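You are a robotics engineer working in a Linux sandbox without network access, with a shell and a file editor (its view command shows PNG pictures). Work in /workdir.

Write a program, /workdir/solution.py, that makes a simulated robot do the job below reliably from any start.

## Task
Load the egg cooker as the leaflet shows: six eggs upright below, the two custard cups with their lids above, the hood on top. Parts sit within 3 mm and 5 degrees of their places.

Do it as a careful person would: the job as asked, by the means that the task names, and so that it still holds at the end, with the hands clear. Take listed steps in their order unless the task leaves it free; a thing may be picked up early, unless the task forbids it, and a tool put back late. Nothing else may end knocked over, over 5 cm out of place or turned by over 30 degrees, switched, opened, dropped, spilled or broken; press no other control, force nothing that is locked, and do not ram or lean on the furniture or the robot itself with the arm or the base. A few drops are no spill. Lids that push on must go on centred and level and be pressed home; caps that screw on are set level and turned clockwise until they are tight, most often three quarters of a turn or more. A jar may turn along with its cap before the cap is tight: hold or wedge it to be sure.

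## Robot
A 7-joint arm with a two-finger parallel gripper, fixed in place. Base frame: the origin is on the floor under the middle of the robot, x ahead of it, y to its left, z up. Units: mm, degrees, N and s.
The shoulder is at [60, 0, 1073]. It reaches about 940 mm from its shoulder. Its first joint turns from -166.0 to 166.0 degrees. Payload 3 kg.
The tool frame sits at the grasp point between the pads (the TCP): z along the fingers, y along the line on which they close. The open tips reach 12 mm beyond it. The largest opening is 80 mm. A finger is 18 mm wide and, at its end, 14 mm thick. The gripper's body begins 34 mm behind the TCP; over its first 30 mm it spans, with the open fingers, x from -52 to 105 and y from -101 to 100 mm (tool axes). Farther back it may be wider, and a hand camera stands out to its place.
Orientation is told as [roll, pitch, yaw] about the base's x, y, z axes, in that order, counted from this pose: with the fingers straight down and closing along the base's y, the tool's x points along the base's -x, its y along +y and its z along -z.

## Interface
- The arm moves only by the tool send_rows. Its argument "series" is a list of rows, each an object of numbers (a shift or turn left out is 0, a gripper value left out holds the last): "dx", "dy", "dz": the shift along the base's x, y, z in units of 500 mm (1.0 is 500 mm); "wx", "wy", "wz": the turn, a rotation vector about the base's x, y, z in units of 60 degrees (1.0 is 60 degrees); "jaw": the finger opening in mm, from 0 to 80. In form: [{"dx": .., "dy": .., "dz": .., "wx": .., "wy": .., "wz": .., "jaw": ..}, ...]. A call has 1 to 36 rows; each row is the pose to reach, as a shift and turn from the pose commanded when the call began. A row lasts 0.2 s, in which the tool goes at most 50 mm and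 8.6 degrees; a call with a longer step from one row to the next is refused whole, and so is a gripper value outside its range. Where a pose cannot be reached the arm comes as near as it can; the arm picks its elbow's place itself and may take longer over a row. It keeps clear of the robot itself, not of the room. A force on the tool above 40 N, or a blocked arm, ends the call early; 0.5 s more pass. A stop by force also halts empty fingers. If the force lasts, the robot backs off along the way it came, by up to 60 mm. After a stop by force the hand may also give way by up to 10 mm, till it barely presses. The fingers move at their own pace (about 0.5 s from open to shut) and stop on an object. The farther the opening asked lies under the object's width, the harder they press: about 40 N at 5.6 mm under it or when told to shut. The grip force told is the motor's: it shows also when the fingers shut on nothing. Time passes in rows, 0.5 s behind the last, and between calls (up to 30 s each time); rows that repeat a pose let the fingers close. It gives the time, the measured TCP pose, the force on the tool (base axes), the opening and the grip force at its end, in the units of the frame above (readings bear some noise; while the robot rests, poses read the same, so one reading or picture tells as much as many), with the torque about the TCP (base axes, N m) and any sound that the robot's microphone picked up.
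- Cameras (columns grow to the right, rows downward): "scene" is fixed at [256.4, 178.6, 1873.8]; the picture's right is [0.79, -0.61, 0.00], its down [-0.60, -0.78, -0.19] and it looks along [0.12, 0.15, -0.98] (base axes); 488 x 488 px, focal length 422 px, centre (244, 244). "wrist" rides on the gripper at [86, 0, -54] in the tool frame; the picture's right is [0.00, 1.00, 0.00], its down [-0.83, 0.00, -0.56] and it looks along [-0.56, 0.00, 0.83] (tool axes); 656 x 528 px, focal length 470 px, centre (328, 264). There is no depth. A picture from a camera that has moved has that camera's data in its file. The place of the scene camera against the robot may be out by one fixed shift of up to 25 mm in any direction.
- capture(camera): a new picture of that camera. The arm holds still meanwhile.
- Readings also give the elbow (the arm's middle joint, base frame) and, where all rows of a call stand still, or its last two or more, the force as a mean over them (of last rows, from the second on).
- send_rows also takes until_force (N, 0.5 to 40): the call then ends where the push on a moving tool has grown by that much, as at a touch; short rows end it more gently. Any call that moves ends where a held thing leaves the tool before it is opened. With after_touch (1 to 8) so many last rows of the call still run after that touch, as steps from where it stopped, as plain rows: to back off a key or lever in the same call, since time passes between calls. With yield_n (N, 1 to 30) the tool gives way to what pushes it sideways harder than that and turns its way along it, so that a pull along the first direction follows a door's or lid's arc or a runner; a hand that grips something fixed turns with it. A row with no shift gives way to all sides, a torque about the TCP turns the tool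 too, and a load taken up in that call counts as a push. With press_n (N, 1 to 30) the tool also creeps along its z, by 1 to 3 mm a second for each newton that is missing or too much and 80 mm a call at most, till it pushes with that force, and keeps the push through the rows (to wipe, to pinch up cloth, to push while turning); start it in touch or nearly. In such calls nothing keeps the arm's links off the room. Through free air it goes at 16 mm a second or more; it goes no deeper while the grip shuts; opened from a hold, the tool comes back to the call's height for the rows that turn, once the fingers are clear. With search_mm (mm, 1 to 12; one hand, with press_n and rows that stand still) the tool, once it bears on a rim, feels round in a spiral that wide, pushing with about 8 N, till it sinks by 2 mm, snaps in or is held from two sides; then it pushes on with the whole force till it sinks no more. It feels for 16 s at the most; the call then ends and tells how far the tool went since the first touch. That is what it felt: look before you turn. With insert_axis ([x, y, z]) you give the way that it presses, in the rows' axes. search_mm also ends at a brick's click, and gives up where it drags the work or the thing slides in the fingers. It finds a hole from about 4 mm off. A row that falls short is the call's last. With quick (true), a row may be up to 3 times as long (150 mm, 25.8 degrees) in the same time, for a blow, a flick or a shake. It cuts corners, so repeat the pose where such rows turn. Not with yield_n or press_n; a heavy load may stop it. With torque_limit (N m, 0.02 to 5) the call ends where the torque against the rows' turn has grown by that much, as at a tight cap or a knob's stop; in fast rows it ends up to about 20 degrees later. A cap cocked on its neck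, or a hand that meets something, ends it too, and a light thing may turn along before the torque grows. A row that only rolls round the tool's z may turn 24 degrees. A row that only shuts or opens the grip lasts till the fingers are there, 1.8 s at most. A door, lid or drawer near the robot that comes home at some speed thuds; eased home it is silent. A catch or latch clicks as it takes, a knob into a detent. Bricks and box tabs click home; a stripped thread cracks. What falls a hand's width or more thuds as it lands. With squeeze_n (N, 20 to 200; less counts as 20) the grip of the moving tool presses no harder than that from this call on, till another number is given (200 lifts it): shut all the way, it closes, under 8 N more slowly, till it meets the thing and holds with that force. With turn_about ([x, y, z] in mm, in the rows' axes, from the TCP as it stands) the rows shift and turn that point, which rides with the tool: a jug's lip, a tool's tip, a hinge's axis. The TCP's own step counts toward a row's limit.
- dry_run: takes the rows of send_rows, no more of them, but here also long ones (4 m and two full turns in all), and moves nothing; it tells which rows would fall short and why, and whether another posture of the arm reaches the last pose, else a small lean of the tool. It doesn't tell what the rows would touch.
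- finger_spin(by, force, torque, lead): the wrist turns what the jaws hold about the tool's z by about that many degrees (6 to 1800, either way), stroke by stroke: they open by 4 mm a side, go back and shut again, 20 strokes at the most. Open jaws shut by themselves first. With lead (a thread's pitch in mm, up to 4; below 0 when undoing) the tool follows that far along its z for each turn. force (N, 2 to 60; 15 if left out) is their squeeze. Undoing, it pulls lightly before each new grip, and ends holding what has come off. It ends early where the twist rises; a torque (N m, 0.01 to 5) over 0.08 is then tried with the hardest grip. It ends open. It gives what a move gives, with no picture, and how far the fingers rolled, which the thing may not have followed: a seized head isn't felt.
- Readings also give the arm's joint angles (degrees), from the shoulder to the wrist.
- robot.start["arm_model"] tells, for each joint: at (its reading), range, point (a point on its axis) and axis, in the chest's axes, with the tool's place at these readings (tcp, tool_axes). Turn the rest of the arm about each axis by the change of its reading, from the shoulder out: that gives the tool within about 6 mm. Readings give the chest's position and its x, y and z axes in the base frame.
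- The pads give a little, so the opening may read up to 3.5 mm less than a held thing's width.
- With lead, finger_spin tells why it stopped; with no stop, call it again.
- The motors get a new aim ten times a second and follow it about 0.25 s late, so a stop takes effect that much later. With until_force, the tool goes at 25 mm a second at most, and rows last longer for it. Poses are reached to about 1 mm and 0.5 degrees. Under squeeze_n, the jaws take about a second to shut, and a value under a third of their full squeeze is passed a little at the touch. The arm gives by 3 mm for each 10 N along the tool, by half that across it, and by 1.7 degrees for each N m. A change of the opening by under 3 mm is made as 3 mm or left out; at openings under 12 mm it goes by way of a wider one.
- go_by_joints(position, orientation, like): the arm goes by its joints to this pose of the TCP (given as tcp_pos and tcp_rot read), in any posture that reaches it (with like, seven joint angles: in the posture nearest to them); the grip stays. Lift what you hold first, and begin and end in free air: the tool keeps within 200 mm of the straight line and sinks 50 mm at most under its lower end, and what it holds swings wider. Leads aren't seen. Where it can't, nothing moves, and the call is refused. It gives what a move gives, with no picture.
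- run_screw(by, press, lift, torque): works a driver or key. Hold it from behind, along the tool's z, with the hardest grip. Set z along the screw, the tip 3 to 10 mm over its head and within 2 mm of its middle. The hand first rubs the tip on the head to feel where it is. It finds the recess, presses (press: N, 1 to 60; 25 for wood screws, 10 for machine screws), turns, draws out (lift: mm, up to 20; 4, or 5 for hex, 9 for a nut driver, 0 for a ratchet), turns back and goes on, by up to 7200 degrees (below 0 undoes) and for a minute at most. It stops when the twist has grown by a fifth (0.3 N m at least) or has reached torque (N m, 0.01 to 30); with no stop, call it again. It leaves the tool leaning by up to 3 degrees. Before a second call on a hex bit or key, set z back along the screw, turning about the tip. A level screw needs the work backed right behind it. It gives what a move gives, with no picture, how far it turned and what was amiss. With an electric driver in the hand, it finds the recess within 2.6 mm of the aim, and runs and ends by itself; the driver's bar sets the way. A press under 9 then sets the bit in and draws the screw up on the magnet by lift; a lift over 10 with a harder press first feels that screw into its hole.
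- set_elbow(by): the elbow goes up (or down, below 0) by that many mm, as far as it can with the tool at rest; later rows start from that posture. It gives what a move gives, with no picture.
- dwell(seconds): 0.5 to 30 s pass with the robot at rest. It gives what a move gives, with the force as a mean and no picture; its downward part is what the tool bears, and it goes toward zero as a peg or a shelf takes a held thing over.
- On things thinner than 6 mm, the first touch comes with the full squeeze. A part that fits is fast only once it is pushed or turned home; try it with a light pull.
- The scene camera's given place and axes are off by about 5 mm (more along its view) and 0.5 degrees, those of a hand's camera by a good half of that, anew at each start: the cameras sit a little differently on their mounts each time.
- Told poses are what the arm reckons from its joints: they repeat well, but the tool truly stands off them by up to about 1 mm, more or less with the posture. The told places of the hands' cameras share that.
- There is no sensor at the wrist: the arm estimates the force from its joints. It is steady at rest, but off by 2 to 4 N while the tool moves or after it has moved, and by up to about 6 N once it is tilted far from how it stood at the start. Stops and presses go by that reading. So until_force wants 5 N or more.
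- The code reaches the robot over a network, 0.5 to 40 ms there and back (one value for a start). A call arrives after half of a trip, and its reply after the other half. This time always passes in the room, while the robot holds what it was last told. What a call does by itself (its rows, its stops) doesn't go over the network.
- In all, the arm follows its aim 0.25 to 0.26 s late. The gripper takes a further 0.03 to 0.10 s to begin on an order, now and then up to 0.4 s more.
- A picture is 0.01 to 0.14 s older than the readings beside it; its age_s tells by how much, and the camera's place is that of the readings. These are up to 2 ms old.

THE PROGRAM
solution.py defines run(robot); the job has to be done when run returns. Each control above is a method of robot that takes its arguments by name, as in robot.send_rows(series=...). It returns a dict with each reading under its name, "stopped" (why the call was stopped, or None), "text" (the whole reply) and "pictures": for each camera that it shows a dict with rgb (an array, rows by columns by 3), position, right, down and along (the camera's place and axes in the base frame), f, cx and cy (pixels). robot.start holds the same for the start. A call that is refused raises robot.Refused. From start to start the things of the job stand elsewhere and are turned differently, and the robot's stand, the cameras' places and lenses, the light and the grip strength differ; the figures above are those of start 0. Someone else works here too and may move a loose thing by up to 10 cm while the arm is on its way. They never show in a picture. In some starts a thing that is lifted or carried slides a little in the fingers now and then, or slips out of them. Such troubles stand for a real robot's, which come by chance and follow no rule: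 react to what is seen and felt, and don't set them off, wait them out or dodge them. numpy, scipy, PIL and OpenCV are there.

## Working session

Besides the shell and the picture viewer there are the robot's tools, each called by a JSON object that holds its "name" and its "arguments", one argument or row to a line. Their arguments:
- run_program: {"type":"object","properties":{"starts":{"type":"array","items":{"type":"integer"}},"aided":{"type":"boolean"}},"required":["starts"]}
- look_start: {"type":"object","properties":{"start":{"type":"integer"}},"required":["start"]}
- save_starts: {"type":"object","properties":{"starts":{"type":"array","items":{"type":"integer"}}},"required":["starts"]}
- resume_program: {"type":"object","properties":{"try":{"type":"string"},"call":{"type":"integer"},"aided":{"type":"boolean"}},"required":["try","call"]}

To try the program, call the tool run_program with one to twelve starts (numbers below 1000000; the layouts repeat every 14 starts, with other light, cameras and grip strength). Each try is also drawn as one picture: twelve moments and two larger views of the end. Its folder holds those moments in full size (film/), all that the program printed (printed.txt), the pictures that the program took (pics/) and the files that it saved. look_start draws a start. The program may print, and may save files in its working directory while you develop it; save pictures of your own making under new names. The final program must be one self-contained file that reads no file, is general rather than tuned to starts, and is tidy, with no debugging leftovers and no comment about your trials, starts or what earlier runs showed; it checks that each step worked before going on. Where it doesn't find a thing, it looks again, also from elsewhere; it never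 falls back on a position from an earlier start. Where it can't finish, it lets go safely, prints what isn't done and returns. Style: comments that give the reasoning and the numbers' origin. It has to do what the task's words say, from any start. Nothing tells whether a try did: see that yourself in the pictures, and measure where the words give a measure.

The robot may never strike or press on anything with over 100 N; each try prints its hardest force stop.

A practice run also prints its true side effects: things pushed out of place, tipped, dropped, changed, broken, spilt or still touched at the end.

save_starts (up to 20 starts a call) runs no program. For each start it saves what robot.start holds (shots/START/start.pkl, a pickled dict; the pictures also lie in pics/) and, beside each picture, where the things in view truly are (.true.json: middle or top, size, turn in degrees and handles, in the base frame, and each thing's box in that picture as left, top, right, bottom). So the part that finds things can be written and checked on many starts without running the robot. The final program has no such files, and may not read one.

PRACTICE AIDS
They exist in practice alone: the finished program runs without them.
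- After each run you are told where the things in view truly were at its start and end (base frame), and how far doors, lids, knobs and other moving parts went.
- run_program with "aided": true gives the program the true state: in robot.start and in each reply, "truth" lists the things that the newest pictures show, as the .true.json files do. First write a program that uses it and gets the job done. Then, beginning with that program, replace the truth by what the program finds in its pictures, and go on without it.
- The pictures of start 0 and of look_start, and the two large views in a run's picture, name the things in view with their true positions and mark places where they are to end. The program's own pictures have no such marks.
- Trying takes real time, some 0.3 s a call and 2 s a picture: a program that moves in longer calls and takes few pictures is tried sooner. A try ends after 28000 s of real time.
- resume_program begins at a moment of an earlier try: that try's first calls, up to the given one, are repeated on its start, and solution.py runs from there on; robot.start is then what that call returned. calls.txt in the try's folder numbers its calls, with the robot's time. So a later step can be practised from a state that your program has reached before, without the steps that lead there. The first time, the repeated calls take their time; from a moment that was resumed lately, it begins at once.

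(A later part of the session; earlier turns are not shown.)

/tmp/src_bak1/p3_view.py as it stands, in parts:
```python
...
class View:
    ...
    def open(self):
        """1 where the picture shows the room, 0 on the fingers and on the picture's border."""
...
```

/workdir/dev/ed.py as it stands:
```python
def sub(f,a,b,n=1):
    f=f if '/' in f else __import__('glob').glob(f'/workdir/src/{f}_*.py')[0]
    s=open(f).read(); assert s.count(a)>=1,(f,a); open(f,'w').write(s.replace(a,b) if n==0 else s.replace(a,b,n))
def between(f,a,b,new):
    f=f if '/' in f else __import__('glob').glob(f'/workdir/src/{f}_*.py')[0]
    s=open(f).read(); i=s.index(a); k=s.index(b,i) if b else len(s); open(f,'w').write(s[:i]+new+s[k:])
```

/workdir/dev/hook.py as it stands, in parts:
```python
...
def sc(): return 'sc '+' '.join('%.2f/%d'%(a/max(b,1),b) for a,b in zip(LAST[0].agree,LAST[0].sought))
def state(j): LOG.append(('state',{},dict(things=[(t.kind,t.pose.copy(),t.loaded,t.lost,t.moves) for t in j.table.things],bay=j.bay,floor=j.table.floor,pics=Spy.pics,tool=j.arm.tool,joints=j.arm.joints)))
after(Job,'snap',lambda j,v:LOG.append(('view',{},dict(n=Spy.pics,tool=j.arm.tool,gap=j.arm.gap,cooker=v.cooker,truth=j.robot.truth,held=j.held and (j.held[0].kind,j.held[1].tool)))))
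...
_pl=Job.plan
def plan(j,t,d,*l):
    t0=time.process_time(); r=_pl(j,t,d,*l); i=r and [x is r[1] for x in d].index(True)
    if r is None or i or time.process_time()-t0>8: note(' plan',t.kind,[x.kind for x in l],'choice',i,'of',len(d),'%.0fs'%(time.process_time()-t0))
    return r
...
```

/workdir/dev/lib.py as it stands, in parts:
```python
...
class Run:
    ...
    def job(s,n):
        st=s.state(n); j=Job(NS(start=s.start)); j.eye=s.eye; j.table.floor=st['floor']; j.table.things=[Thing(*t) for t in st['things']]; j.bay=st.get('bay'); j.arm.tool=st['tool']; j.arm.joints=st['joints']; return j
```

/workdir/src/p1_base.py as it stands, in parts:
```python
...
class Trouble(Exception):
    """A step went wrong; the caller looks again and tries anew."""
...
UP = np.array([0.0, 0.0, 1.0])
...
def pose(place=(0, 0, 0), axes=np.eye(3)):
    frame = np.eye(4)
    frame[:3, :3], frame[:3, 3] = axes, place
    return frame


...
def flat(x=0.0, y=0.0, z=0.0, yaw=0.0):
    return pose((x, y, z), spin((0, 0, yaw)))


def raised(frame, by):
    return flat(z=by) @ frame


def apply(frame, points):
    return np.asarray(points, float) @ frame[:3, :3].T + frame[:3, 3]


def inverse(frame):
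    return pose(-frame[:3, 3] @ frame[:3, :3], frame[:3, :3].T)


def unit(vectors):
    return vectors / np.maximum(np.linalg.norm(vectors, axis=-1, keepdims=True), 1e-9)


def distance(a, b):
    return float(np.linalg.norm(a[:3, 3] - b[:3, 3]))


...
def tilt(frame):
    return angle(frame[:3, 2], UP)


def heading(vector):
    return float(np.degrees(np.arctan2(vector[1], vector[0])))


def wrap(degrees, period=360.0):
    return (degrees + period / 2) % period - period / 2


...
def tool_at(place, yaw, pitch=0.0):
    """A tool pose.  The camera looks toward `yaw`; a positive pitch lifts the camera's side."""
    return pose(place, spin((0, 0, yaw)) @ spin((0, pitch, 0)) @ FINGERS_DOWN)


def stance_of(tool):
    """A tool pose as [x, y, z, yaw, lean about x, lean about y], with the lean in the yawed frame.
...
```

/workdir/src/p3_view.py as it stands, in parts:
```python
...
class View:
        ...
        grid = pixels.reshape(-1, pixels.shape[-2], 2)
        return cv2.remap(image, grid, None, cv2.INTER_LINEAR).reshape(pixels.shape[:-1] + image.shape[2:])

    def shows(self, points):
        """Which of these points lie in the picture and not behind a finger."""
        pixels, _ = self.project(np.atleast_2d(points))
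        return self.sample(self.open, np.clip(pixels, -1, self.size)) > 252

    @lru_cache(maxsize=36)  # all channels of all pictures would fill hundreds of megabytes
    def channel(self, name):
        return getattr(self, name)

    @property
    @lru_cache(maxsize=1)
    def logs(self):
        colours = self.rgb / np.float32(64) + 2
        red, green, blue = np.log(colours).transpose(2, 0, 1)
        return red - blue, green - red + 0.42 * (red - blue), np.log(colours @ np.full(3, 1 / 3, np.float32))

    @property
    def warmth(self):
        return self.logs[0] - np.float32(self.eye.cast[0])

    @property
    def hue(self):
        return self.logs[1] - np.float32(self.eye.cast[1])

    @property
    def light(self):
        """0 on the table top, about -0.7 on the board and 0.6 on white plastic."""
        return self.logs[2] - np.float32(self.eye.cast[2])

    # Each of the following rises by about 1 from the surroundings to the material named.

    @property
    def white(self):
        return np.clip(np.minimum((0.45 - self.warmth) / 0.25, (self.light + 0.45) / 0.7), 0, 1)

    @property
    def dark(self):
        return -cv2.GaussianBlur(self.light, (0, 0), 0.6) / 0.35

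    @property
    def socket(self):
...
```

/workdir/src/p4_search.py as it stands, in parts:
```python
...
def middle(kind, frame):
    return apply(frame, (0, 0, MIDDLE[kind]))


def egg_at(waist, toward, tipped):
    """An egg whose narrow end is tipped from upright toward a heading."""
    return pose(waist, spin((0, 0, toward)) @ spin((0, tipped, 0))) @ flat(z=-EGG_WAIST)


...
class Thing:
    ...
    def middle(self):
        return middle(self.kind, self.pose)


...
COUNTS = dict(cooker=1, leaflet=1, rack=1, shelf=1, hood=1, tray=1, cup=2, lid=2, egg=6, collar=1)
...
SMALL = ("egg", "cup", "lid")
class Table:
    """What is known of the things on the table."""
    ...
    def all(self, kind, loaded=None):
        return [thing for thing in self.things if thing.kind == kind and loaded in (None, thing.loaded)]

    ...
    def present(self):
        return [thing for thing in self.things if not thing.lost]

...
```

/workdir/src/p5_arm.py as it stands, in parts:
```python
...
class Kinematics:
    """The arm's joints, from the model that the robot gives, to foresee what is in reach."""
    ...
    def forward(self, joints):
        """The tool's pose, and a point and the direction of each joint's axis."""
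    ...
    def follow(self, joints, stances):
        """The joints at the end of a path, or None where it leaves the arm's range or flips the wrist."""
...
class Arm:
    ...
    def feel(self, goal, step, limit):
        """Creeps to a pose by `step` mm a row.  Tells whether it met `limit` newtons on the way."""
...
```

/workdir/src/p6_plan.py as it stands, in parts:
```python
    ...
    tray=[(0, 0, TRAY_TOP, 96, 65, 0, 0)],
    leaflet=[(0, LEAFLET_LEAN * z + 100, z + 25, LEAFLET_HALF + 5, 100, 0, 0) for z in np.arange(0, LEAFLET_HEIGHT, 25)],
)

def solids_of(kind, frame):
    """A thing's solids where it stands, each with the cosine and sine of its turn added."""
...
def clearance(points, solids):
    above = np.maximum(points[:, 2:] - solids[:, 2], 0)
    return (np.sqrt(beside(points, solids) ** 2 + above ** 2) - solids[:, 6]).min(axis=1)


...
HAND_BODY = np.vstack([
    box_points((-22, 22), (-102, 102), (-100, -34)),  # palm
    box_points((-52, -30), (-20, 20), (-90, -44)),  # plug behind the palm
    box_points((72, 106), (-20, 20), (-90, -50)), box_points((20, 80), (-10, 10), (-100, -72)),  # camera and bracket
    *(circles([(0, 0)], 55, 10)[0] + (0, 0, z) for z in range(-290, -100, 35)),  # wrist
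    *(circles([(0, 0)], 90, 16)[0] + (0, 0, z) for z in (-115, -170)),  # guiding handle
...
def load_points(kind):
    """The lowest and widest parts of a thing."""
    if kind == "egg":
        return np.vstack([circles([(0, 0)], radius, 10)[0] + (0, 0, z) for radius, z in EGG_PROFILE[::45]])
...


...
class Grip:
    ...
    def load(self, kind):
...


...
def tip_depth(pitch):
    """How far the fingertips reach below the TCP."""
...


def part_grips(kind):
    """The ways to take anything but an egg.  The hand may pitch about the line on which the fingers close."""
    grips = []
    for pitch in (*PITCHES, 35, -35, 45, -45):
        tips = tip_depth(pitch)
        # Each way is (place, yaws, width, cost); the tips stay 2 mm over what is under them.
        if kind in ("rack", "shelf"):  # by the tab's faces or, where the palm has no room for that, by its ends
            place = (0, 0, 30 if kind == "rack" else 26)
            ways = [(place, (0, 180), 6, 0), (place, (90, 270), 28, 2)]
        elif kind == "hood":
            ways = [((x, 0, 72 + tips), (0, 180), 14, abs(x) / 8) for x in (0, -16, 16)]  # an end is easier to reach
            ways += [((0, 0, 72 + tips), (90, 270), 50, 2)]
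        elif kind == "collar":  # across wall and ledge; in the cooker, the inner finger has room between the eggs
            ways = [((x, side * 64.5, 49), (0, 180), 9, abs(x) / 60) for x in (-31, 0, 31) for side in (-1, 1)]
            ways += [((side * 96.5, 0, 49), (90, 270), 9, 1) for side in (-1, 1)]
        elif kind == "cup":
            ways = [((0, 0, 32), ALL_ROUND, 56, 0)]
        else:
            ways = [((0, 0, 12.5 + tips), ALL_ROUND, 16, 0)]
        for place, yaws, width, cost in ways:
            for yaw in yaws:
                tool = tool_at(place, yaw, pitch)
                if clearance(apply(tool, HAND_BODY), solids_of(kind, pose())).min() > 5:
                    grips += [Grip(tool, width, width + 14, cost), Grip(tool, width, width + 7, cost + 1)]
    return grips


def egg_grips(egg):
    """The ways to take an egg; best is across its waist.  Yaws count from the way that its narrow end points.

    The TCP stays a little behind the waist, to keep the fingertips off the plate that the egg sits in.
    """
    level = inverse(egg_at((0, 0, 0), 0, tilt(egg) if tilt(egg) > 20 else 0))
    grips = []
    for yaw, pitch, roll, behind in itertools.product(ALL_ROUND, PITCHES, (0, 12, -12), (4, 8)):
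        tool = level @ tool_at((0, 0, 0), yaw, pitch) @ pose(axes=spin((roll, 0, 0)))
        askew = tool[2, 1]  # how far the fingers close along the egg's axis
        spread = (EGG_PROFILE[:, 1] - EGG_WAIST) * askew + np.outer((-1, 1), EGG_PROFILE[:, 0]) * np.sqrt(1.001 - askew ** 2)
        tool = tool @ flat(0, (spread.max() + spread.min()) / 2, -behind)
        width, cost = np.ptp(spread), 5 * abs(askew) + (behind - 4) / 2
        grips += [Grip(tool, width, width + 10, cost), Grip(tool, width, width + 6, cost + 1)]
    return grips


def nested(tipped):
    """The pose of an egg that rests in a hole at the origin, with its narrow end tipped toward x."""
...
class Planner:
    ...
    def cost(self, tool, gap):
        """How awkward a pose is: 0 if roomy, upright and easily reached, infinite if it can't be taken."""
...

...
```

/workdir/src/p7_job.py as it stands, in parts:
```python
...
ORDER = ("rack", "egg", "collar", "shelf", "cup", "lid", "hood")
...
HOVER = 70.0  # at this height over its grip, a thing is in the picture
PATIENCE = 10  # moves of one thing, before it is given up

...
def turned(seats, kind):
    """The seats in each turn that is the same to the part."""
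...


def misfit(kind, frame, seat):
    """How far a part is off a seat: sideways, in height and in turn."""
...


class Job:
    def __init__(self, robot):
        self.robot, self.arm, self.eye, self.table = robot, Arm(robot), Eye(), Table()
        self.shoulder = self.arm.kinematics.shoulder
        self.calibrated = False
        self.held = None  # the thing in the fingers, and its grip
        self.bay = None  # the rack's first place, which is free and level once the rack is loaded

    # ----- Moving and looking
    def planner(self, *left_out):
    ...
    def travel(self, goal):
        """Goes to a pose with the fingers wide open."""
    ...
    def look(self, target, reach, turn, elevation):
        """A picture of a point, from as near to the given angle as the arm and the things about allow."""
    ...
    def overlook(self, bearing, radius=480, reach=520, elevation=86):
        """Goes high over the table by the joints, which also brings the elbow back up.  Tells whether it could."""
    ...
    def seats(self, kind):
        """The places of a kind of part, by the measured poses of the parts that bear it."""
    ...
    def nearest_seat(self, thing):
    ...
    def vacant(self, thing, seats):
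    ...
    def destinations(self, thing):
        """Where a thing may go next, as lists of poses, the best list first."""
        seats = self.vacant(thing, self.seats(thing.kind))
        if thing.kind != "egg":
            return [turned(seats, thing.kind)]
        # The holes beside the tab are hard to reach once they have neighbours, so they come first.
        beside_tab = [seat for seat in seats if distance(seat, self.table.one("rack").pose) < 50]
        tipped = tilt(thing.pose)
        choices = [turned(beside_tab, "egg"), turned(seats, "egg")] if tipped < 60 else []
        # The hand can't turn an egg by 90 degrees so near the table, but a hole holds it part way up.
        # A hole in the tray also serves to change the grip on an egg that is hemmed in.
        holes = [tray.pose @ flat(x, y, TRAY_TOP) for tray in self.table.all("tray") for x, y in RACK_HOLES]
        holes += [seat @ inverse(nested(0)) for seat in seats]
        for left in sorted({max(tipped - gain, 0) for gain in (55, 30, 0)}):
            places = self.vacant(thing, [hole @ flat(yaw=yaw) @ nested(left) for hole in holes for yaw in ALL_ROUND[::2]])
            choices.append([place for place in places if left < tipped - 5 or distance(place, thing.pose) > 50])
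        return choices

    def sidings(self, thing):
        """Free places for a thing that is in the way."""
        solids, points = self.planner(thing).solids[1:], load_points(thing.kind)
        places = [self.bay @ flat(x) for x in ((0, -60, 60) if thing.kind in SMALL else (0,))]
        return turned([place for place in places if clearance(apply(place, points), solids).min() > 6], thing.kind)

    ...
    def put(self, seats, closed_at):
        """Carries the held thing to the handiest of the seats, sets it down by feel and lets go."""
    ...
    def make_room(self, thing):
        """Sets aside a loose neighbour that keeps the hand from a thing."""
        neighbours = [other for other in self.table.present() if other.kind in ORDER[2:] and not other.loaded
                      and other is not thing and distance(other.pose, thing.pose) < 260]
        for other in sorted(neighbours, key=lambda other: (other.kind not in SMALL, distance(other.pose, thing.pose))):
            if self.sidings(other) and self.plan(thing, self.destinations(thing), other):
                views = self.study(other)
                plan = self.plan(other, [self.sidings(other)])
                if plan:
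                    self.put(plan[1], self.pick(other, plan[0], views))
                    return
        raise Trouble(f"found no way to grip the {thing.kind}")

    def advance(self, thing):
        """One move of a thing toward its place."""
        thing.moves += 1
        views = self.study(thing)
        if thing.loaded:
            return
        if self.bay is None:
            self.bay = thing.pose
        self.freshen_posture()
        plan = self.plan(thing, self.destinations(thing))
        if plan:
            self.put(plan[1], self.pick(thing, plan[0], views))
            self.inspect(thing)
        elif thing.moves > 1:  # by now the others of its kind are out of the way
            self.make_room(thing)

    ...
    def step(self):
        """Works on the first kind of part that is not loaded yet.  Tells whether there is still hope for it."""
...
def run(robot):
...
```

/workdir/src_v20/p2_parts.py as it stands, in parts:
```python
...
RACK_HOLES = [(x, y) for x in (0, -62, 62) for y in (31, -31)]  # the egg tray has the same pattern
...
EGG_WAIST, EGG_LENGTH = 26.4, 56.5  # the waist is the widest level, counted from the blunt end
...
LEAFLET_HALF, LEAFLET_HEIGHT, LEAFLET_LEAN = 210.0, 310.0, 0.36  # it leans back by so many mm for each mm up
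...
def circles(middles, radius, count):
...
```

View /workdir/view/lay.png

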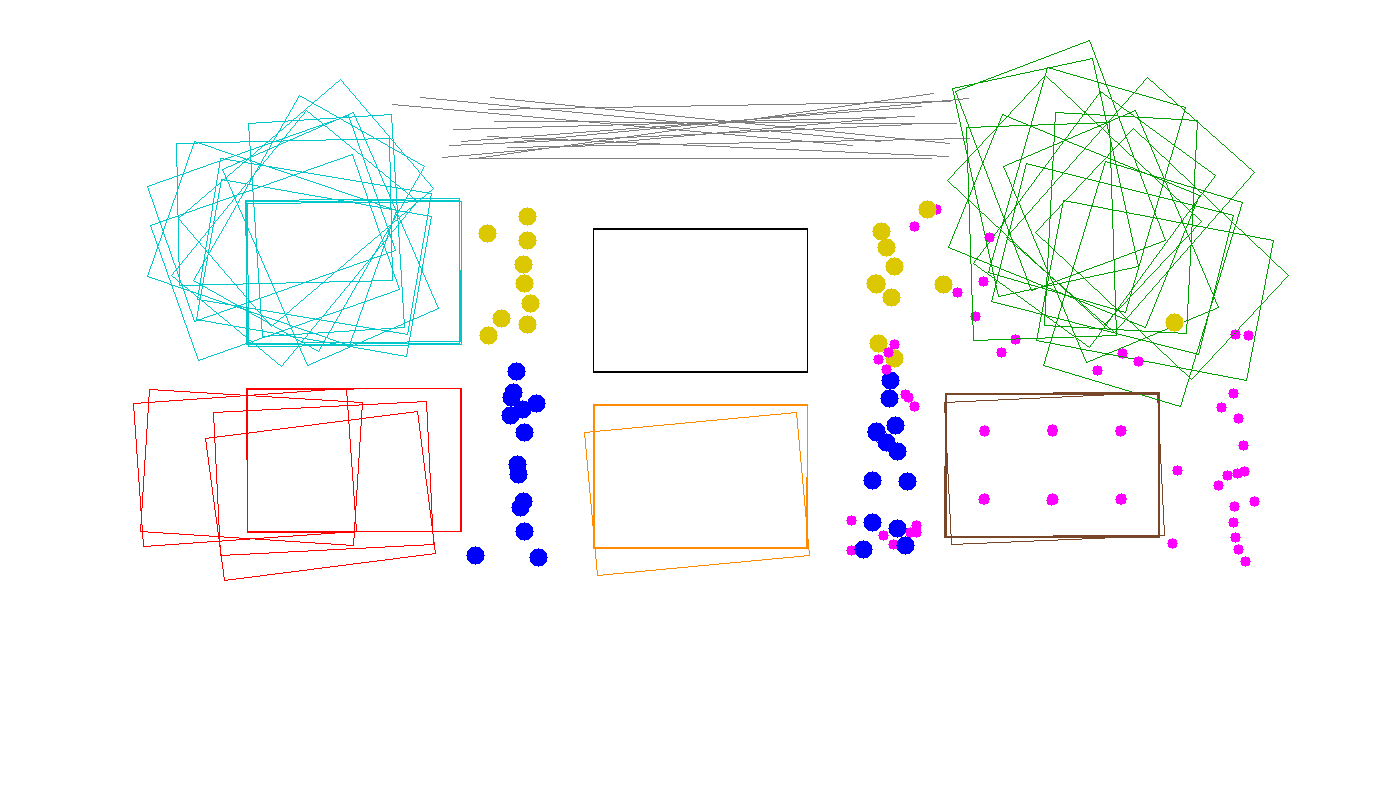

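```bash
cd /workdir/dev && cat > stress.py <<'E'
from lib import *
import lib,time,io,contextlib
from multiprocessing import Pool
L=pickle.load(open('layouts.pkl','rb')); START=L[0][2]
HALF=dict(cooker=(107,87),rack=(95,63),shelf=(97,65),collar=(101,69),hood=(97,65),tray=(96,65),leaflet=(210,1))
def outline(kind,f):
    if kind in SMALL: return np.float32(circles([middle(kind,f)[:2]],28.5,12)[0][:,:2])
    a,b=HALF[kind]; q=[(a,b,0),(a,-b,0),(-a,-b,0),(-a,b,0)] if kind!='leaflet' else [(a,130,0),(a,0,0),(-a,0,0),(-a,130,0)]
    return np.float32(apply(f,q)[:,:2])
def gap(a,b):
    if cv2.intersectConvexConvex(a,b)[0]>0: return -1
    return min(min(-cv2.pointPolygonTest(p,tuple(map(float,x)),True) for x in q) for p,q in((a,b),(b,a)))
def scatter(seed):
    g=np.random.default_rng(seed)
    T=[['cooker',flat()],['leaflet',flat(g.uniform(-25,25),g.uniform(130,175),0,g.uniform(-8,8))],['rack',flat(-315,-145)],['shelf',flat(0,-160)],['tray',flat(320,-150)],
       ['collar',flat(-315,25)],['hood',flat(320,25)],['cup',flat(-160,20)],['cup',flat(160,20)],['lid',flat(-160,-115)],['lid',flat(160,-115)]]
    T+=[['egg',flat(320+x,-150+y,17)@nested(0)] for x,y in RACK_HOLES]
    for i in list(g.permutation(np.arange(2,len(T))))+list(g.choice(np.arange(2,len(T)),2)):
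        k,f=T[i]
        if k=='tray': continue
        for _ in range(int(g.integers(3,40))):
            r,a=g.uniform(20,110 if k!='egg' else 130),g.uniform(0,6.283); x,y=middle(k,f)[:2]+r*np.array([np.cos(a),np.sin(a)])
            n=flat(x,y,0,g.uniform(0,360))
            if k=='egg':
                z=-8 if x>450 or y>110 else 0
                n=egg_at((x,y,21.5+z),g.uniform(0,360),90) if g.random()<.5 else egg_at((x,y,EGG_WAIST+z),0,0)
            o=outline(k,n)
            if o[:,1].min()<-270 or o[:,1].max()>260 or np.abs(o[:,0]).max()>530: continue
            if all(gap(o,outline(*T[m]))>6 for m in range(len(T)) if m!=i and not(T[m][0]=='egg' and T[m][1][2,3]>5 and T[m][1][2,3]<15 and tilt(T[m][1])<5)): T[i][1]=n; break
    bx,by=g.choice([-28,22,72,122]),g.choice([-535,-585,-635,-685,-735],p=[.2,.2,.3,.22,.08])
    F=flat(60,0,748,-45)@flat(-bx,-by)
    return [Thing(k,F@f) for k,f in T],(bx,by)
class MockArm(Arm):
    def __init__(s): s.kinematics=Kinematics(START); s.joints=np.array(START['joint angles']); s.tool=s.kinematics.forward(s.joints)[0]; s.stopped=None; s.gap=80; s.short=0
    def send(s,poses,**o):
        for p in poses:
            q=s.kinematics.step(s.joints,p)
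            if q is None: s.short+=1; return
            s.joints,s.tool=q,p
    def fresh(s,goal,bearing):
        q=np.array([bearing,0,0,90,0,90,0.]); a=stance_of(s.kinematics.forward(q)[0]); b=stance_of(goal)
        st=bearing+45; a[3]=st+wrap(a[3]-st); b[3]=st+wrap(b[3]-st)
        return s.kinematics.follow(q,[a,b])
    def swing_to(s,goal,bearing):
        q=s.fresh(goal,bearing)
        if q is None: return False
        s.joints,s.tool=q,goal; return True
    def raise_elbow(s):
        sh,_,_,el,_,wr,_=s.kinematics.forward(s.joints)[1]
        if abs((el-sh)@unit(np.cross(wr-sh,UP)))>60 and s.joints[5]>15:
            q=s.fresh(s.tool,heading(s.tool[:3,3]-sh))
            if q is not None and abs(q[6]-s.joints[6])<120: s.joints=q
class Mock(Job):
    def __init__(s,things):
        s.arm=MockArm(); s.table=Table(); s.table.things=things; s.shoulder=s.arm.kinematics.shoulder; s.calibrated=True; s.held=None; s.bay=None; s.notes=[]
    def snap(s): return None
    def study(s,t):
        small=t.kind in SMALL; s.look(t.middle,190 if small else 300,45,52); s.look(t.middle,280 if small else 350,-20,72); return []
    def pick(s,t,g,v):
        s.travel(raised(t.pose@g.tool,HOVER)); s.arm.feel(t.pose@g.tool,5,12); s.held=t,g; return g.tool
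    def inspect(s,t):
        for turn in(-40,45): s.look(t.middle,190 if t.kind in SMALL else 300,turn,52)
        m=misfit(t.kind,t.pose,s.nearest_seat(t)); t.loaded=max(m)<2
    def make_room(s,t): print('room for',t.kind); Job.make_room(s,t)
    def free_hand(s): s.held=None
def one(seed):
    things,b=scatter(seed); j=Mock(things); out=io.StringIO(); t0=time.time()
    G=lib.__dict__; G['Job'],old=(lambda r:j),Job
    with contextlib.redirect_stdout(out):
        j.overlook(45)
        try: run(NS(Refused=KeyError))
        finally: G['Job']=old
    import collections
    return seed,tuple(map(int,b)),sum(t.moves for t in things),dict(collections.Counter(out.getvalue().splitlines())),'%.0fs'%(time.time()-t0)
if __name__=='__main__':
    seeds=range(int(sys.argv[1]),int(sys.argv[2])) if sys.argv[1]!='-' else list(map(int,sys.argv[2:]))
    ok=0
    with Pool(2) as p:
        for r in p.imap(one,seeds):
            good='the cooker is loaded' in r[3]; ok+=good
            if not good or len(r[3])>1 and '-v' in os.environ.get('V',''): print(*r,flush=True)
    print('ok',ok,'of',len(seeds))
E
export OMP_NUM_THREADS=1 OPENBLAS_NUM_THREADS=1; time V=-v timeout 550 python stress.py 0 40
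```

```text
3 (-28, -685) 20 {'room for cup': 9, 'found no way to grip the cup': 9, 'not loaded: cup, lid, hood': 1} 10s
6 (72, -685) 21 {'room for cup': 9, 'found no way to grip the cup': 9, 'not loaded: cup, lid, hood': 1} 11s
7 (-28, -685) 18 {'room for cup': 1, 'the cooker is loaded': 1} 11s
10 (122, -635) 20 {'room for cup': 9, 'found no way to grip the cup': 9, 'not loaded: cup, lid, hood': 1} 14s
20 (72, -685) 20 {'room for cup': 9, 'found no way to grip the cup': 9, 'not loaded: cup, lid, hood': 1} 10s
22 (72, -585) 21 {'room for cup': 9, 'found no way to grip the cup': 9, 'not loaded: cup, lid, hood': 1} 15s
25 (72, -585) 21 {'room for cup': 9, 'found no way to grip the cup': 9, 'not loaded: cup, lid, hood': 1} 17s
26 (72, -685) 20 {'room for cup': 1, 'the cooker is loaded': 1} 19s
27 (122, -635) 20 {'room for cup': 9, 'found no way to grip the cup': 9, 'not loaded: cup, lid, hood': 1} 11s
28 (-28, -535) 16 {'room for cup': 1, 'the cooker is loaded': 1} 8s
29 (72, -685) 18 {'room for cup': 1, 'the cooker is loaded': 1} 9s
30 (22, -735) 22 {'room for cup': 9, 'found no way to grip the cup': 9, 'not loaded: cup, lid, hood': 1} 15s
36 (122, -635) 25 {'room for cup': 10, 'found no way to grip the cup': 9, 'not loaded: cup, lid, hood': 1} 18s
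37 (122, -685) 19 {'room for collar': 9, 'found no way to grip the collar': 9, 'not loaded: collar, shelf, cup, lid, hood': 1} 8s
38 (22, -635) 24 {'room for cup': 1, 'room for lid': 9, 'not loaded: lid, hood': 1} 16s
ok 29 of 40
real	3m39.943s
user	7m8.998s
sys	0m6.640s
```

```bash
cd /workdir/dev && cat > st2.py <<'E'
from stress import *
import stress
G=[]
for k,(s,st,_) in sorted(L.items()):
    T=[(t[0],t[1]) for t in st['things']]
    for i,a in enumerate(T):
        for b in T[:i]:
            if {a[0],b[0]}<={'egg','tray'}: continue
            g=gap(outline(*a),outline(*b))
            if g<24: G.append((round(g),a[0],b[0],k))
print(sorted(G)[:60])
def picture(things,b):
    im=np.full((330,560,3),255,np.uint8); F=inverse(things[0].pose); P=lambda q:np.int32(np.round(np.atleast_2d(q)[:,:2]*(.5,-.5)+(280,160)))
    col=dict(zip(COUNTS,[(0,0,0),(128,128,128),(0,0,255),(0,140,255),(0,160,0),(40,70,120),(0,200,220),(255,0,0),(255,0,255),(200,200,0)]))
    for t in things: cv2.polylines(im,[P(outline(t.kind,F@t.pose))],True,col[t.kind],2 if t.kind=='cup' else 1)
    cv2.putText(im,str(b),(5,320),0,.5,(0,0,0)); return im
I=[picture(scatter(s)[0],(s,*map(int,scatter(s)[1]))) for s in (3,6,10,20,22,25,27,30,36,37,38,38)]
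cv2.imwrite('/workdir/view/st2.png',np.vstack([np.hstack(I[i:i+3]) for i in range(0,12,3)]))
E
python st2.py
```

```text
[(-1, 'tray', 'hood', 11), (1, 'egg', 'hood', 10), (7, 'egg', 'hood', 12), (8, 'shelf', 'cooker', 0), (8, 'shelf', 'cooker', 1), (8, 'shelf', 'cooker', 2), (8, 'shelf', 'cooker', 3), (8, 'shelf', 'cooker', 4), (8, 'shelf', 'cooker', 5), (8, 'shelf', 'cooker', 6), (8, 'shelf', 'cooker', 7), (8, 'shelf', 'cooker', 8), (8, 'shelf', 'cooker', 9), (8, 'shelf', 'cooker', 10), (8, 'shelf', 'cooker', 11), (8, 'shelf', 'cooker', 12), (9, 'lid', 'tray', 8), (11, 'egg', 'lid', 13), (11, 'lid', 'tray', 9), (12, 'egg', 'shelf', 3), (12, 'egg', 'shelf', 10), (14, 'egg', 'cup', 13), (14, 'lid', 'cooker', 8), (15, 'egg', 'lid', 8), (15, 'shelf', 'cooker', 13), (17, 'collar', 'rack', 7), (17, 'egg', 'lid', 10), (17, 'lid', 'tray', 1), (18, 'collar', 'rack', 5), (18, 'egg', 'hood', 1), (18, 'lid', 'tray', 0), (20, 'cup', 'cooker', 10), (20, 'lid', 'rack', 12), (20, 'lid', 'tray', 3), (21, 'egg', 'lid', 8), (22, 'egg', 'cup', 9), (22, 'lid', 'rack', 10), (22, 'lid', 'shelf', 0), (23, 'cup', 'cooker', 2), (23, 'cup', 'cooker', 7), (23, 'cup', 'cooker', 12), (23, 'egg', 'hood', 13), (23, 'lid', 'tray', 2), (24, 'cup', 'hood', 10), (24, 'egg', 'cup', 10), (24, 'lid', 'shelf', 11)]
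```

View /workdir/view/st2.png

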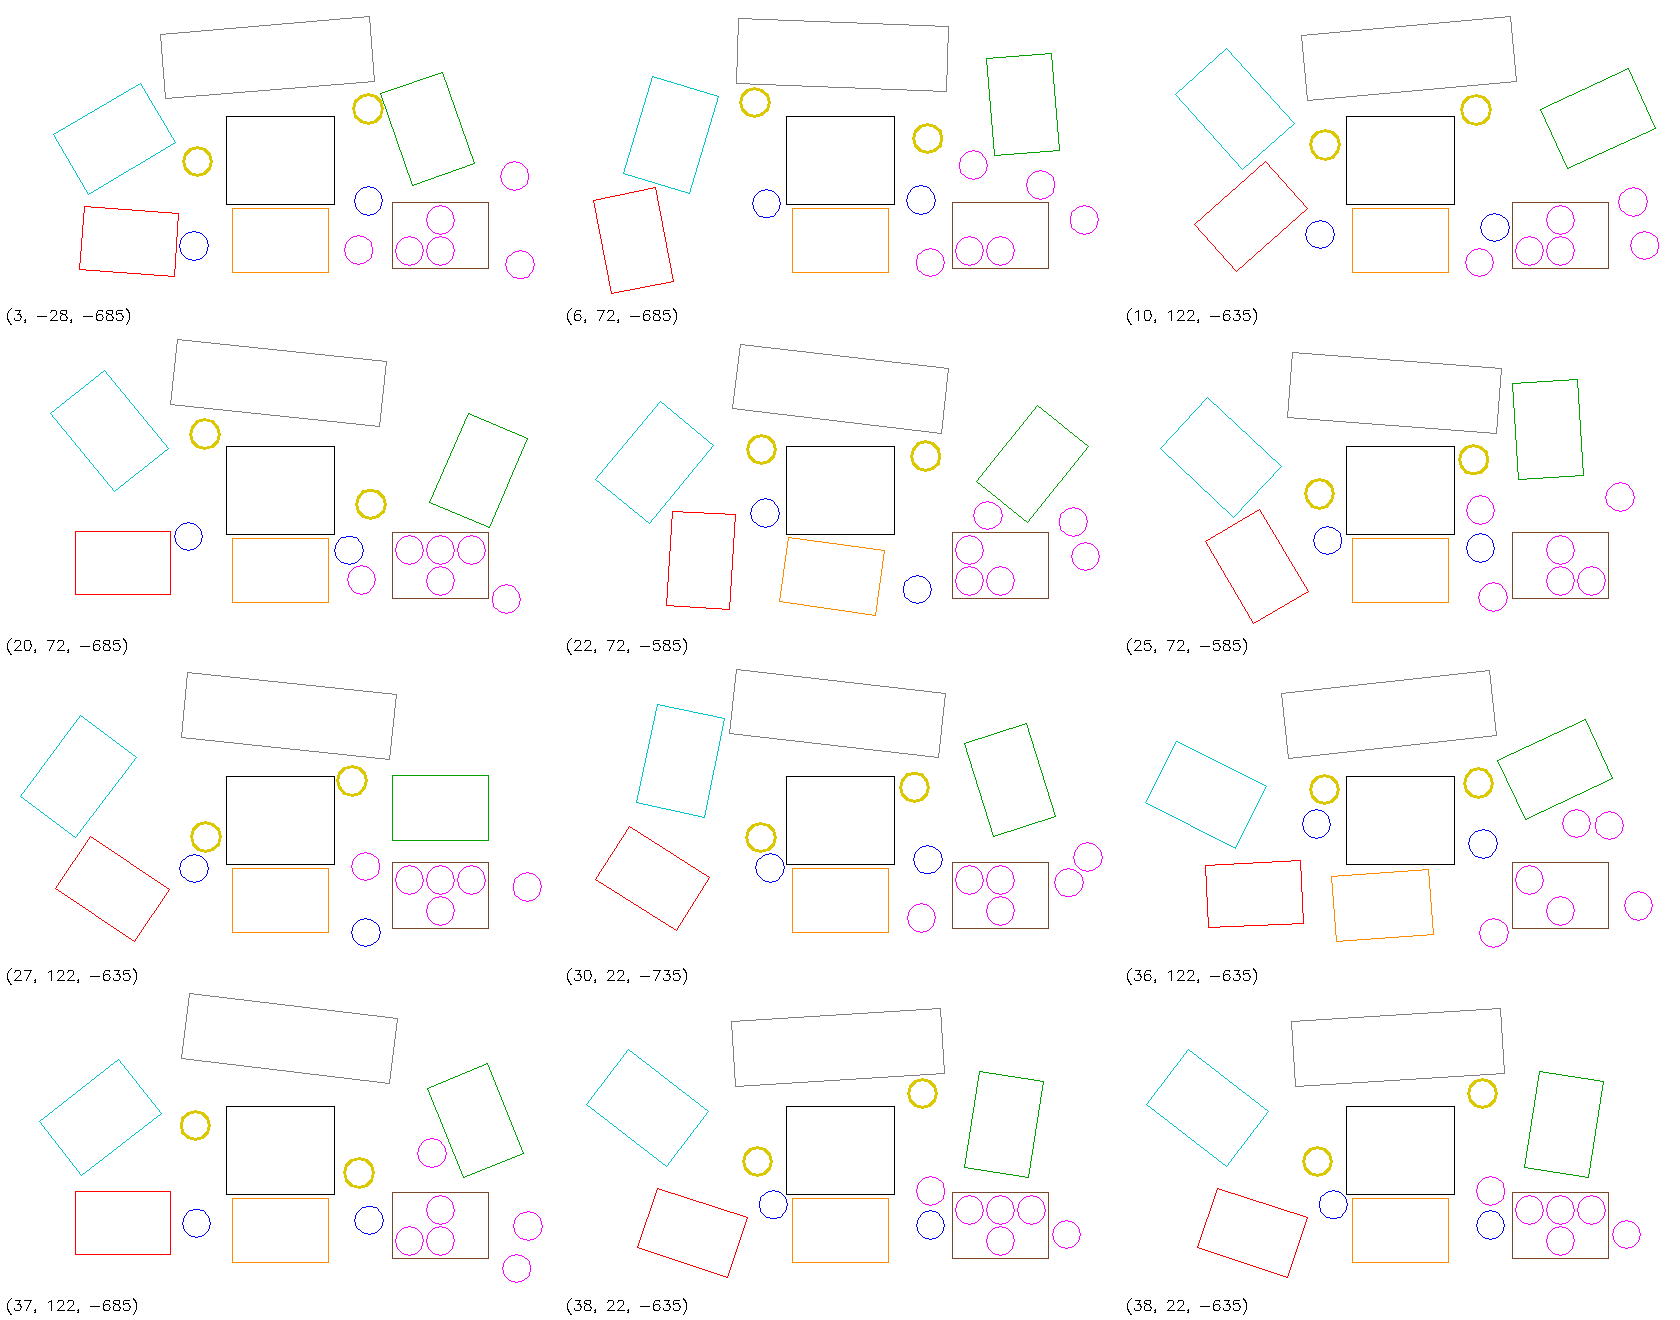

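```bash
cd /workdir/dev && sed -i "s/outline(\*T\[m\]))>6 for/outline(*T[m]))>GAP*(1 if {k,T[m][0]}\&{'cooker','leaflet'} else .6) for/; s/^HALF=/GAP=float(os.environ.get('GAP',20))\nHALF=/" stress.py && cat > st3.py <<'E'
from stress import *
import lib
def fine(kind):
    out=[]
    for pitch in range(-45,46,5):
        for z in ((32,38) if kind=='cup' else (12.5+tip_depth(pitch),)):
            w=56 if kind=='cup' else 16
            for yaw in range(0,360,5):
                tool=tool_at((0,0,z),yaw,pitch)
                if yaw==0: ok=clearance(apply(tool,HAND_BODY),solids_of(kind,pose())).min()>5
                if ok: out.append(Grip(tool,w,w+7,z))
    return out
FINE={k:fine(k) for k in('cup','lid')}; COARSE={k:[g for g in part_grips(k) if g.cost>=1] for k in FINE}
def one(seed):
    things,b=scatter(seed); j=Mock(things); j.overlook(45); out=[]
    def count(t,G,*left):
        P=j.planner(t,*left); n=0
        for g in G:
            n+=P.cost(t.pose@g.tool,g.gap)<np.inf
            if n>2: break
        return n
    def load(kinds):
        for k in kinds:
            for t in j.table.all(k): t.pose=j.vacant(t,j.seats(k))[0]; t.loaded=True
    load(['rack','egg']); early={t:count(t,COARSE[t.kind]) for k in FINE for t in j.table.all(k)}
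    efine={t:count(t,FINE[t.kind]) for t in early if not early[t]}
    load(['collar','shelf'])
    for k in FINE:
        for t in j.table.all(k):
            if not count(t,COARSE[k]):
                h=j.table.one('hood')
                out.append((k,apply(inverse(things[0].pose),t.middle)[:2].round(),'nohood',count(t,COARSE[k],h),'fine32',count(t,[g for g in FINE[k] if g.cost<33]),'fine',count(t,FINE[k]),'fine nohood',count(t,FINE[k],h),'early',early[t],efine.get(t)))
        load([k])
    return seed,tuple(map(int,b)),out
with Pool(2) as p:
    for s,b,o in p.imap(one,range(int(sys.argv[1]),int(sys.argv[2]))):
        for x in o: print(s,b,*x,flush=True)
E
export OMP_NUM_THREADS=1 OPENBLAS_NUM_THREADS=1; time timeout 570 python st3.py 0 100
```

```text
21 (22, -635) lid [178. -25.] nohood 3 fine32 2 fine 2 fine nohood 3 early 2 None
22 (122, -635) cup [170.  69.] nohood 0 fine32 0 fine 0 fine nohood 3 early 2 None
25 (-28, -735) cup [165.  63.] nohood 0 fine32 0 fine 0 fine nohood 1 early 0 2
26 (72, -535) cup [180.  61.] nohood 3 fine32 0 fine 0 fine nohood 3 early 0 2
33 (-28, -535) cup [159. -12.] nohood 3 fine32 1 fine 3 fine nohood 3 early 3 None
62 (22, -685) cup [162. -33.] nohood 3 fine32 1 fine 3 fine nohood 3 early 3 None
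68 (-28, -535) cup [179. 105.] nohood 3 fine32 2 fine 3 fine nohood 3 early 2 None
73 (22, -535) cup [158.  67.] nohood 0 fine32 0 fine 0 fine nohood 0 early 0 0
86 (-28, -635) cup [178.  83.] nohood 3 fine32 0 fine 0 fine nohood 3 early 0 0
real	0m31.549s
user	0m47.137s
sys	0m14.182s
```

```bash
cd /workdir/dev && cat > e28.py <<'E'
from ed import *
between('p6','def part_grips(kind):','def egg_grips(','''@lru_cache
def part_grips(kind):
    """The ways to take anything but an egg.  The hand may pitch about the line on which the fingers close."""
    grips, solids, any_way = [], solids_of(kind, pose()), np.arange(0, 360, 5)
    for pitch in range(-45, 46, 5):
        tips = tip_depth(pitch)
        # Each way is (place, yaws, width, cost); the tips stay 2 mm over what is under them.
        if kind in ("rack", "shelf"):  # by the tab's faces or, where the palm has no room for that, by its ends
            place = (0, 0, 30 if kind == "rack" else 26)
            ways = [(place, (0, 180), 6, 0), (place, (90, 270), 28, 2)]
        elif kind == "hood":
            ways = [((x, 0, 72 + tips), (0, 180), 14, abs(x) / 8) for x in (0, -16, 16)]  # an end is easier to reach
            ways += [((0, 0, 72 + tips), (90, 270), 50, 2)]
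        elif kind == "collar":  # across wall and ledge; in the cooker, the inner finger has room between the eggs
            ways = [((x, side * 64.5, 49), (0, 180), 9, abs(x) / 60) for x in (-31, 0, 31) for side in (-1, 1)]
            ways += [((side * 96.5, 0, 49), (90, 270), 9, 1) for side in (-1, 1)]
        elif kind == "cup":  # the pads bear on its rim, at 40 mm; a high grip leaves less of them to slide on
            ways = [((0, 0, z), any_way, 56, cost) for z, cost in ((32, 0), (38, 2), (43, 5))]
        else:
            ways = [((0, 0, 12.5 + tips), any_way, 16, 0)]
        for place, yaws, width, cost in ways:
            if clearance(apply(tool_at(place, yaws[0], pitch), HAND_BODY), solids).min() > 5:
                grips += [Grip(tool_at(place, yaw, pitch), width, width + play, cost + (play < 14))
                          for yaw in yaws for play in (14, 7)]
    return grips


''')
sub('p6','''    leaflet=[(0, LEAFLET_LEAN * z + 100, z + 25, LEAFLET_HALF + 5, 100, 0, 0) for z in np.arange(0, LEAFLET_HEIGHT, 25)],
''','''    leaflet=[(0, LEAFLET_LEAN * low + 100, high, LEAFLET_HALF + 5, 100, 0, 0)
             for low, high in itertools.pairwise(np.linspace(0, LEAFLET_HEIGHT + 10, 21))],
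''')
sub('p7','''        self.bay = None  # the rack's first place, which is free and level once the rack is loaded
''','''        self.bays = {}  # where the rack, collar and shelf first stood; once they are loaded, there is room
''')
sub('p7','''            return [turned(seats, thing.kind)]
''','''            return [turned(seats, thing.kind), self.sidings(thing, thing)]  # there it can be gripped another way
''')
between('p7','    def sidings(','    def plan(','''    def sidings(self, thing, away_from):
        """Free places where a thing can be put by."""
        solids, points = self.planner(thing).solids[1:], load_points(thing.kind)
        places = [bay @ flat(x) for bay in self.bays.values() for x in ((0, -60, 60) if thing.kind in SMALL else (0,))]
        return turned([place for place in places if distance(place, away_from.pose) > NEIGHBOURHOOD
                       and clearance(apply(place, points), solids).min() > 6], thing.kind)

''')
between('p7','        neighbours = [other for','        raise Trouble(f"found no way to grip','''        neighbours = [other for other in self.table.present() if other.kind in ORDER[2:] and not other.loaded
                      and other is not thing and distance(other.pose, thing.pose) < NEIGHBOURHOOD]
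        for other in sorted(neighbours, key=lambda other: (other.kind not in SMALL, distance(other.pose, thing.pose))):
            if self.sidings(other, thing) and self.plan(thing, self.destinations(thing), other):
                views = self.study(other)
                plan = self.plan(other, [self.sidings(other, thing)])
                if plan:
                    self.put(plan[1], self.pick(other, plan[0], views))
                    return
''')
sub('p7','''        if self.bay is None:
            self.bay = thing.pose
''','''        if thing.kind in ("rack", "collar", "shelf"):
            self.bays.setdefault(thing.kind, thing.pose)
''')
sub('p7','''PATIENCE = 10''','''NEIGHBOURHOOD = 240.0  # half the palm and half a large part's diagonal, with room to spare
PATIENCE = 10''')
sub('/workdir/dev/hook.py','bay=j.bay','bays=dict(j.bays)')
sub('/workdir/dev/lib.py',"j.bay=st.get('bay')","j.bays=st.get('bays',{})")
sub('/workdir/dev/stress.py',"s.bay=None","s.bays={}")
E
python e28.py; export OMP_NUM_THREADS=1 OPENBLAS_NUM_THREADS=1; time V=-v timeout 570 python stress.py - 21 22 25 26 33 62 68 73 86 0 1 2 3 4 5 6 7 8 9 10 11 12 13 14 15 16 17 18 19 20
```

```text
22 (122, -635) 17 {'room for cup': 1, 'the cooker is loaded': 1} 33s
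25 (-28, -735) 16 {'room for egg': 9, 'found no way to grip the egg': 9, 'not loaded: egg, collar, shelf, cup, lid, hood': 1} 18s
73 (22, -535) 21 {'room for cup': 9, 'found no way to grip the cup': 9, 'not loaded: cup, lid, hood': 1} 144s
86 (-28, -635) 16 {'room for cup': 1, 'the cooker is loaded': 1} 20s
ok 28 of 30
real	4m20.293s
user	8m27.933s
sys	0m4.905s
```

```bash
cd /workdir/dev && export OMP_NUM_THREADS=1 OPENBLAS_NUM_THREADS=1; time V=-v python stress.py 100 260 > stress1.txt; cat stress1.txt
```

```text
Still running in the background as job /tmp/bash_jobs.1000/3fa10a133a97 (pid 22472).
```

```bash
cd /workdir/dev && cat stress1.txt
```

```text
105 (72, -685) 22 {'room for collar': 9, 'found no way to grip the collar': 9, 'not loaded: collar, shelf, cup, lid, hood': 1} 17s
108 (72, -535) 16 {'the arm fell short of its aim': 1, 'the cooker is loaded': 1} 9s
118 (122, -735) 18 {'found no place to look from': 10, 'not loaded: collar, shelf, cup, lid, hood': 1} 7s
130 (22, -535) 20 {'room for cup': 9, 'found no way to grip the cup': 9, 'not loaded: cup, lid, hood': 1} 55s
134 (72, -735) 19 {'found no place to look from': 10, 'not loaded: collar, shelf, cup, lid, hood': 1} 8s
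151 (122, -685) 17 {'found no place to look from': 1, 'room for collar': 9, 'found no way to grip the collar': 9, 'not loaded: collar, shelf, cup, lid, hood': 1} 7s
152 (22, -735) 24 {'room for hood': 9, 'found no way to grip the hood': 9, 'not loaded: hood': 1} 12s
158 (-28, -535) 16 {'the arm fell short of its aim': 1, 'the cooker is loaded': 1} 12s
159 (72, -735) 22 {'room for cup': 10, 'found no way to grip the cup': 9, 'not loaded: cup, lid, hood': 1} 59s
168 (-28, -585) 21 {'room for cup': 9, 'found no way to grip the cup': 9, 'not loaded: cup, lid, hood': 1} 50s
175 (-28, -685) 16 {'room for egg': 1, 'the cooker is loaded': 1} 10s
178 (-28, -685) 17 {'room for cup': 1, 'the cooker is loaded': 1} 29s
186 (22, -635) 19 {'room for cup': 1, 'the cooker is loaded': 1} 24s
194 (122, -635) 24 {'found no way to carry the hood': 10, 'not loaded: hood': 1} 11s
217 (122, -735) 18 {'found no place to look from': 10, 'not loaded: collar, shelf, cup, lid, hood': 1} 8s
225 (122, -535) 25 {'the arm fell short of its aim': 9, 'room for lid': 1, 'found no way to grip the lid': 1, 'not loaded: lid, hood': 1} 21s
227 (122, -685) 18 {'found no place to look from': 1, 'room for collar': 9, 'found no way to grip the collar': 9, 'not loaded: collar, shelf, cup, lid, hood': 1} 7s
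230 (22, -735) 18 {'found no way to carry the collar': 10, 'not loaded: collar, shelf, cup, lid, hood': 1} 9s
240 (22, -535) 22 {'room for cup': 9, 'found no way to grip the cup': 8, 'not loaded: cup, lid, hood': 1} 121s
ok 146 of 160
```

```bash
cd /workdir/dev && cat > st4.py <<'E'
from stress import *
def info(T):
    d=lambda k:[round(np.hypot(*(middle(*t)[:2]-(60,0)))) for t in T if t[0]==k]
    lf=[t for t in T if t[0]=='leaflet'][0]
    return 'collar',d('collar'),'hood',d('hood'),'egg',max(d('egg')),'cup',max(d('cup')),'min',min(d('lid')+d('egg')),'cup-leaflet',[round(gap(outline(*t),outline(*lf))) for t in T if t[0]=='cup'],[apply(inverse(T[0][1]),middle(*t))[:2].round() for t in T if t[0]=='cup']
for k,(s,st,_) in sorted(L.items()): print(k,*info([(t[0],t[1]) for t in st['things']]))
for s in (105,118,134,151,152,194,217,227,230,25,73,130,159,168,240,225,108,158): print(s,*info([(t.kind,t.pose) for t in scatter(s)[0]]))
E
python st4.py
```

```text
0 collar [803] hood [740] egg 693 cup 644 min 378 cup-leaflet [104, 144] [array([160., -15.]), array([-162.,   39.])]
1 collar [704] hood [728] egg 693 cup 567 min 363 cup-leaflet [116, 146] [array([-160.,  -15.]), array([193.,  32.])]
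2 collar [740] hood [673] egg 648 cup 617 min 375 cup-leaflet [57, 103] [array([157., -54.]), array([-160.,  -15.])]
3 collar [803] hood [845] egg 791 cup 726 min 487 cup-leaflet [118, 120] [array([-160.,  -15.]), array([160., -15.])]
4 collar [800] hood [814] egg 682 cup 754 min 479 cup-leaflet [75, 91] [array([-206.,  -82.]), array([160., -15.])]
5 collar [803] hood [821] egg 677 cup 808 min 521 cup-leaflet [238, 118] [array([-431.,   20.]), array([181.,  17.])]
6 collar [674] hood [765] egg 662 cup 623 min 435 cup-leaflet [115, 136] [array([160., -15.]), array([-174.,   -3.])]
7 collar [684] hood [735] egg 622 cup 626 min 381 cup-leaflet [76, 171] [array([157., -77.]), array([-176.,   53.])]
8 collar [828] hood [774] egg 671 cup 708 min 485 cup-leaflet [75, 121] [array([161., -33.]), array([-160.,  -15.])]
9 collar [858] hood [839] egg 712 cup 793 min 477 cup-leaflet [104, 85] [array([-169.,  -48.]), array([194., -61.])]
10 collar [817] hood [740] egg 643 cup 690 min 436 cup-leaflet [115, 124] [array([-176.,  -31.]), array([155.,   3.])]
11 collar [700] hood [711] egg 628 cup 634 min 381 cup-leaflet [114, 132] [array([-221.,  -15.]), array([160., -15.])]
12 collar [826] hood [729] egg 718 cup 705 min 492 cup-leaflet [84, 138] [array([-164.,  -63.]), array([157.,  22.])]
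13 collar [854] hood [885] egg 753 cup 786 min 530 cup-leaflet [99, 124] [array([-160.,  -15.]), array([160., -15.])]
105 collar [899] hood [833] egg 754 cup 841 min 486 cup-leaflet [41, 108] [array([-158.,  124.]), array([160.,  20.])]
118 collar [963] hood [853] egg 727 cup 793 min 505 cup-leaflet [170, 154] [array([-204.,  -12.]), array([164., -19.])]
134 collar [953] hood [849] egg 797 cup 801 min 584 cup-leaflet [167, 68] [array([-162.,  -44.]), array([181.,  59.])]
151 collar [941] hood [765] egg 623 cup 818 min 528 cup-leaflet [30, 86] [array([-172.,   79.]), array([175.,  42.])]
152 collar [850] hood [912] egg 737 cup 798 min 602 cup-leaflet [90, 71] [array([-163.,   41.]), array([198.,  17.])]
194 collar [825] hood [822] egg 629 cup 713 min 443 cup-leaflet [132, 158] [array([-160.,   20.]), array([182., -28.])]
217 collar [973] hood [856] egg 736 cup 832 min 525 cup-leaflet [76, 155] [array([-163.,   46.]), array([215.,  -8.])]
227 collar [936] hood [794] egg 736 cup 757 min 498 cup-leaflet [181, 38] [array([-160.,  -44.]), array([163.,  71.])]
230 collar [873] hood [879] egg 775 cup 849 min 549 cup-leaflet [28, 46] [array([-157.,   82.]), array([168., 101.])]
25 collar [840] hood [880] egg 886 cup 821 min 611 cup-leaflet [123, 24] [array([-202.,   -7.]), array([165.,  63.])]
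73 collar [714] hood [678] egg 564 cup 618 min 374 cup-leaflet [132, 38] [array([-164.,   -7.]), array([158.,  67.])]
130 collar [720] hood [676] egg 602 cup 612 min 373 cup-leaflet [113, 35] [array([-190.,    3.]), array([159.,  62.])]
159 collar [888] hood [876] egg 845 cup 828 min 515 cup-leaflet [74, 38] [array([-156.,   61.]), array([168.,  84.])]
168 collar [715] hood [790] egg 705 cup 690 min 405 cup-leaflet [35, 51] [array([-157.,   55.]), array([189.,  71.])]
240 collar [678] hood [730] egg 670 cup 657 min 364 cup-leaflet [23, 41] [array([-172.,   93.]), array([161.,  50.])]
225 collar [731] hood [653] egg 563 cup 587 min 300 cup-leaflet [116, 141] [array([-157.,  -19.]), array([162.,   1.])]
108 collar [719] hood [664] egg 544 cup 597 min 351 cup-leaflet [148, 147] [array([-187.,    4.]), array([161., -33.])]
158 collar [698] hood [686] egg 658 cup 611 min 375 cup-leaflet [112, 96] [array([-160.,   20.]), array([165.,  45.])]
```

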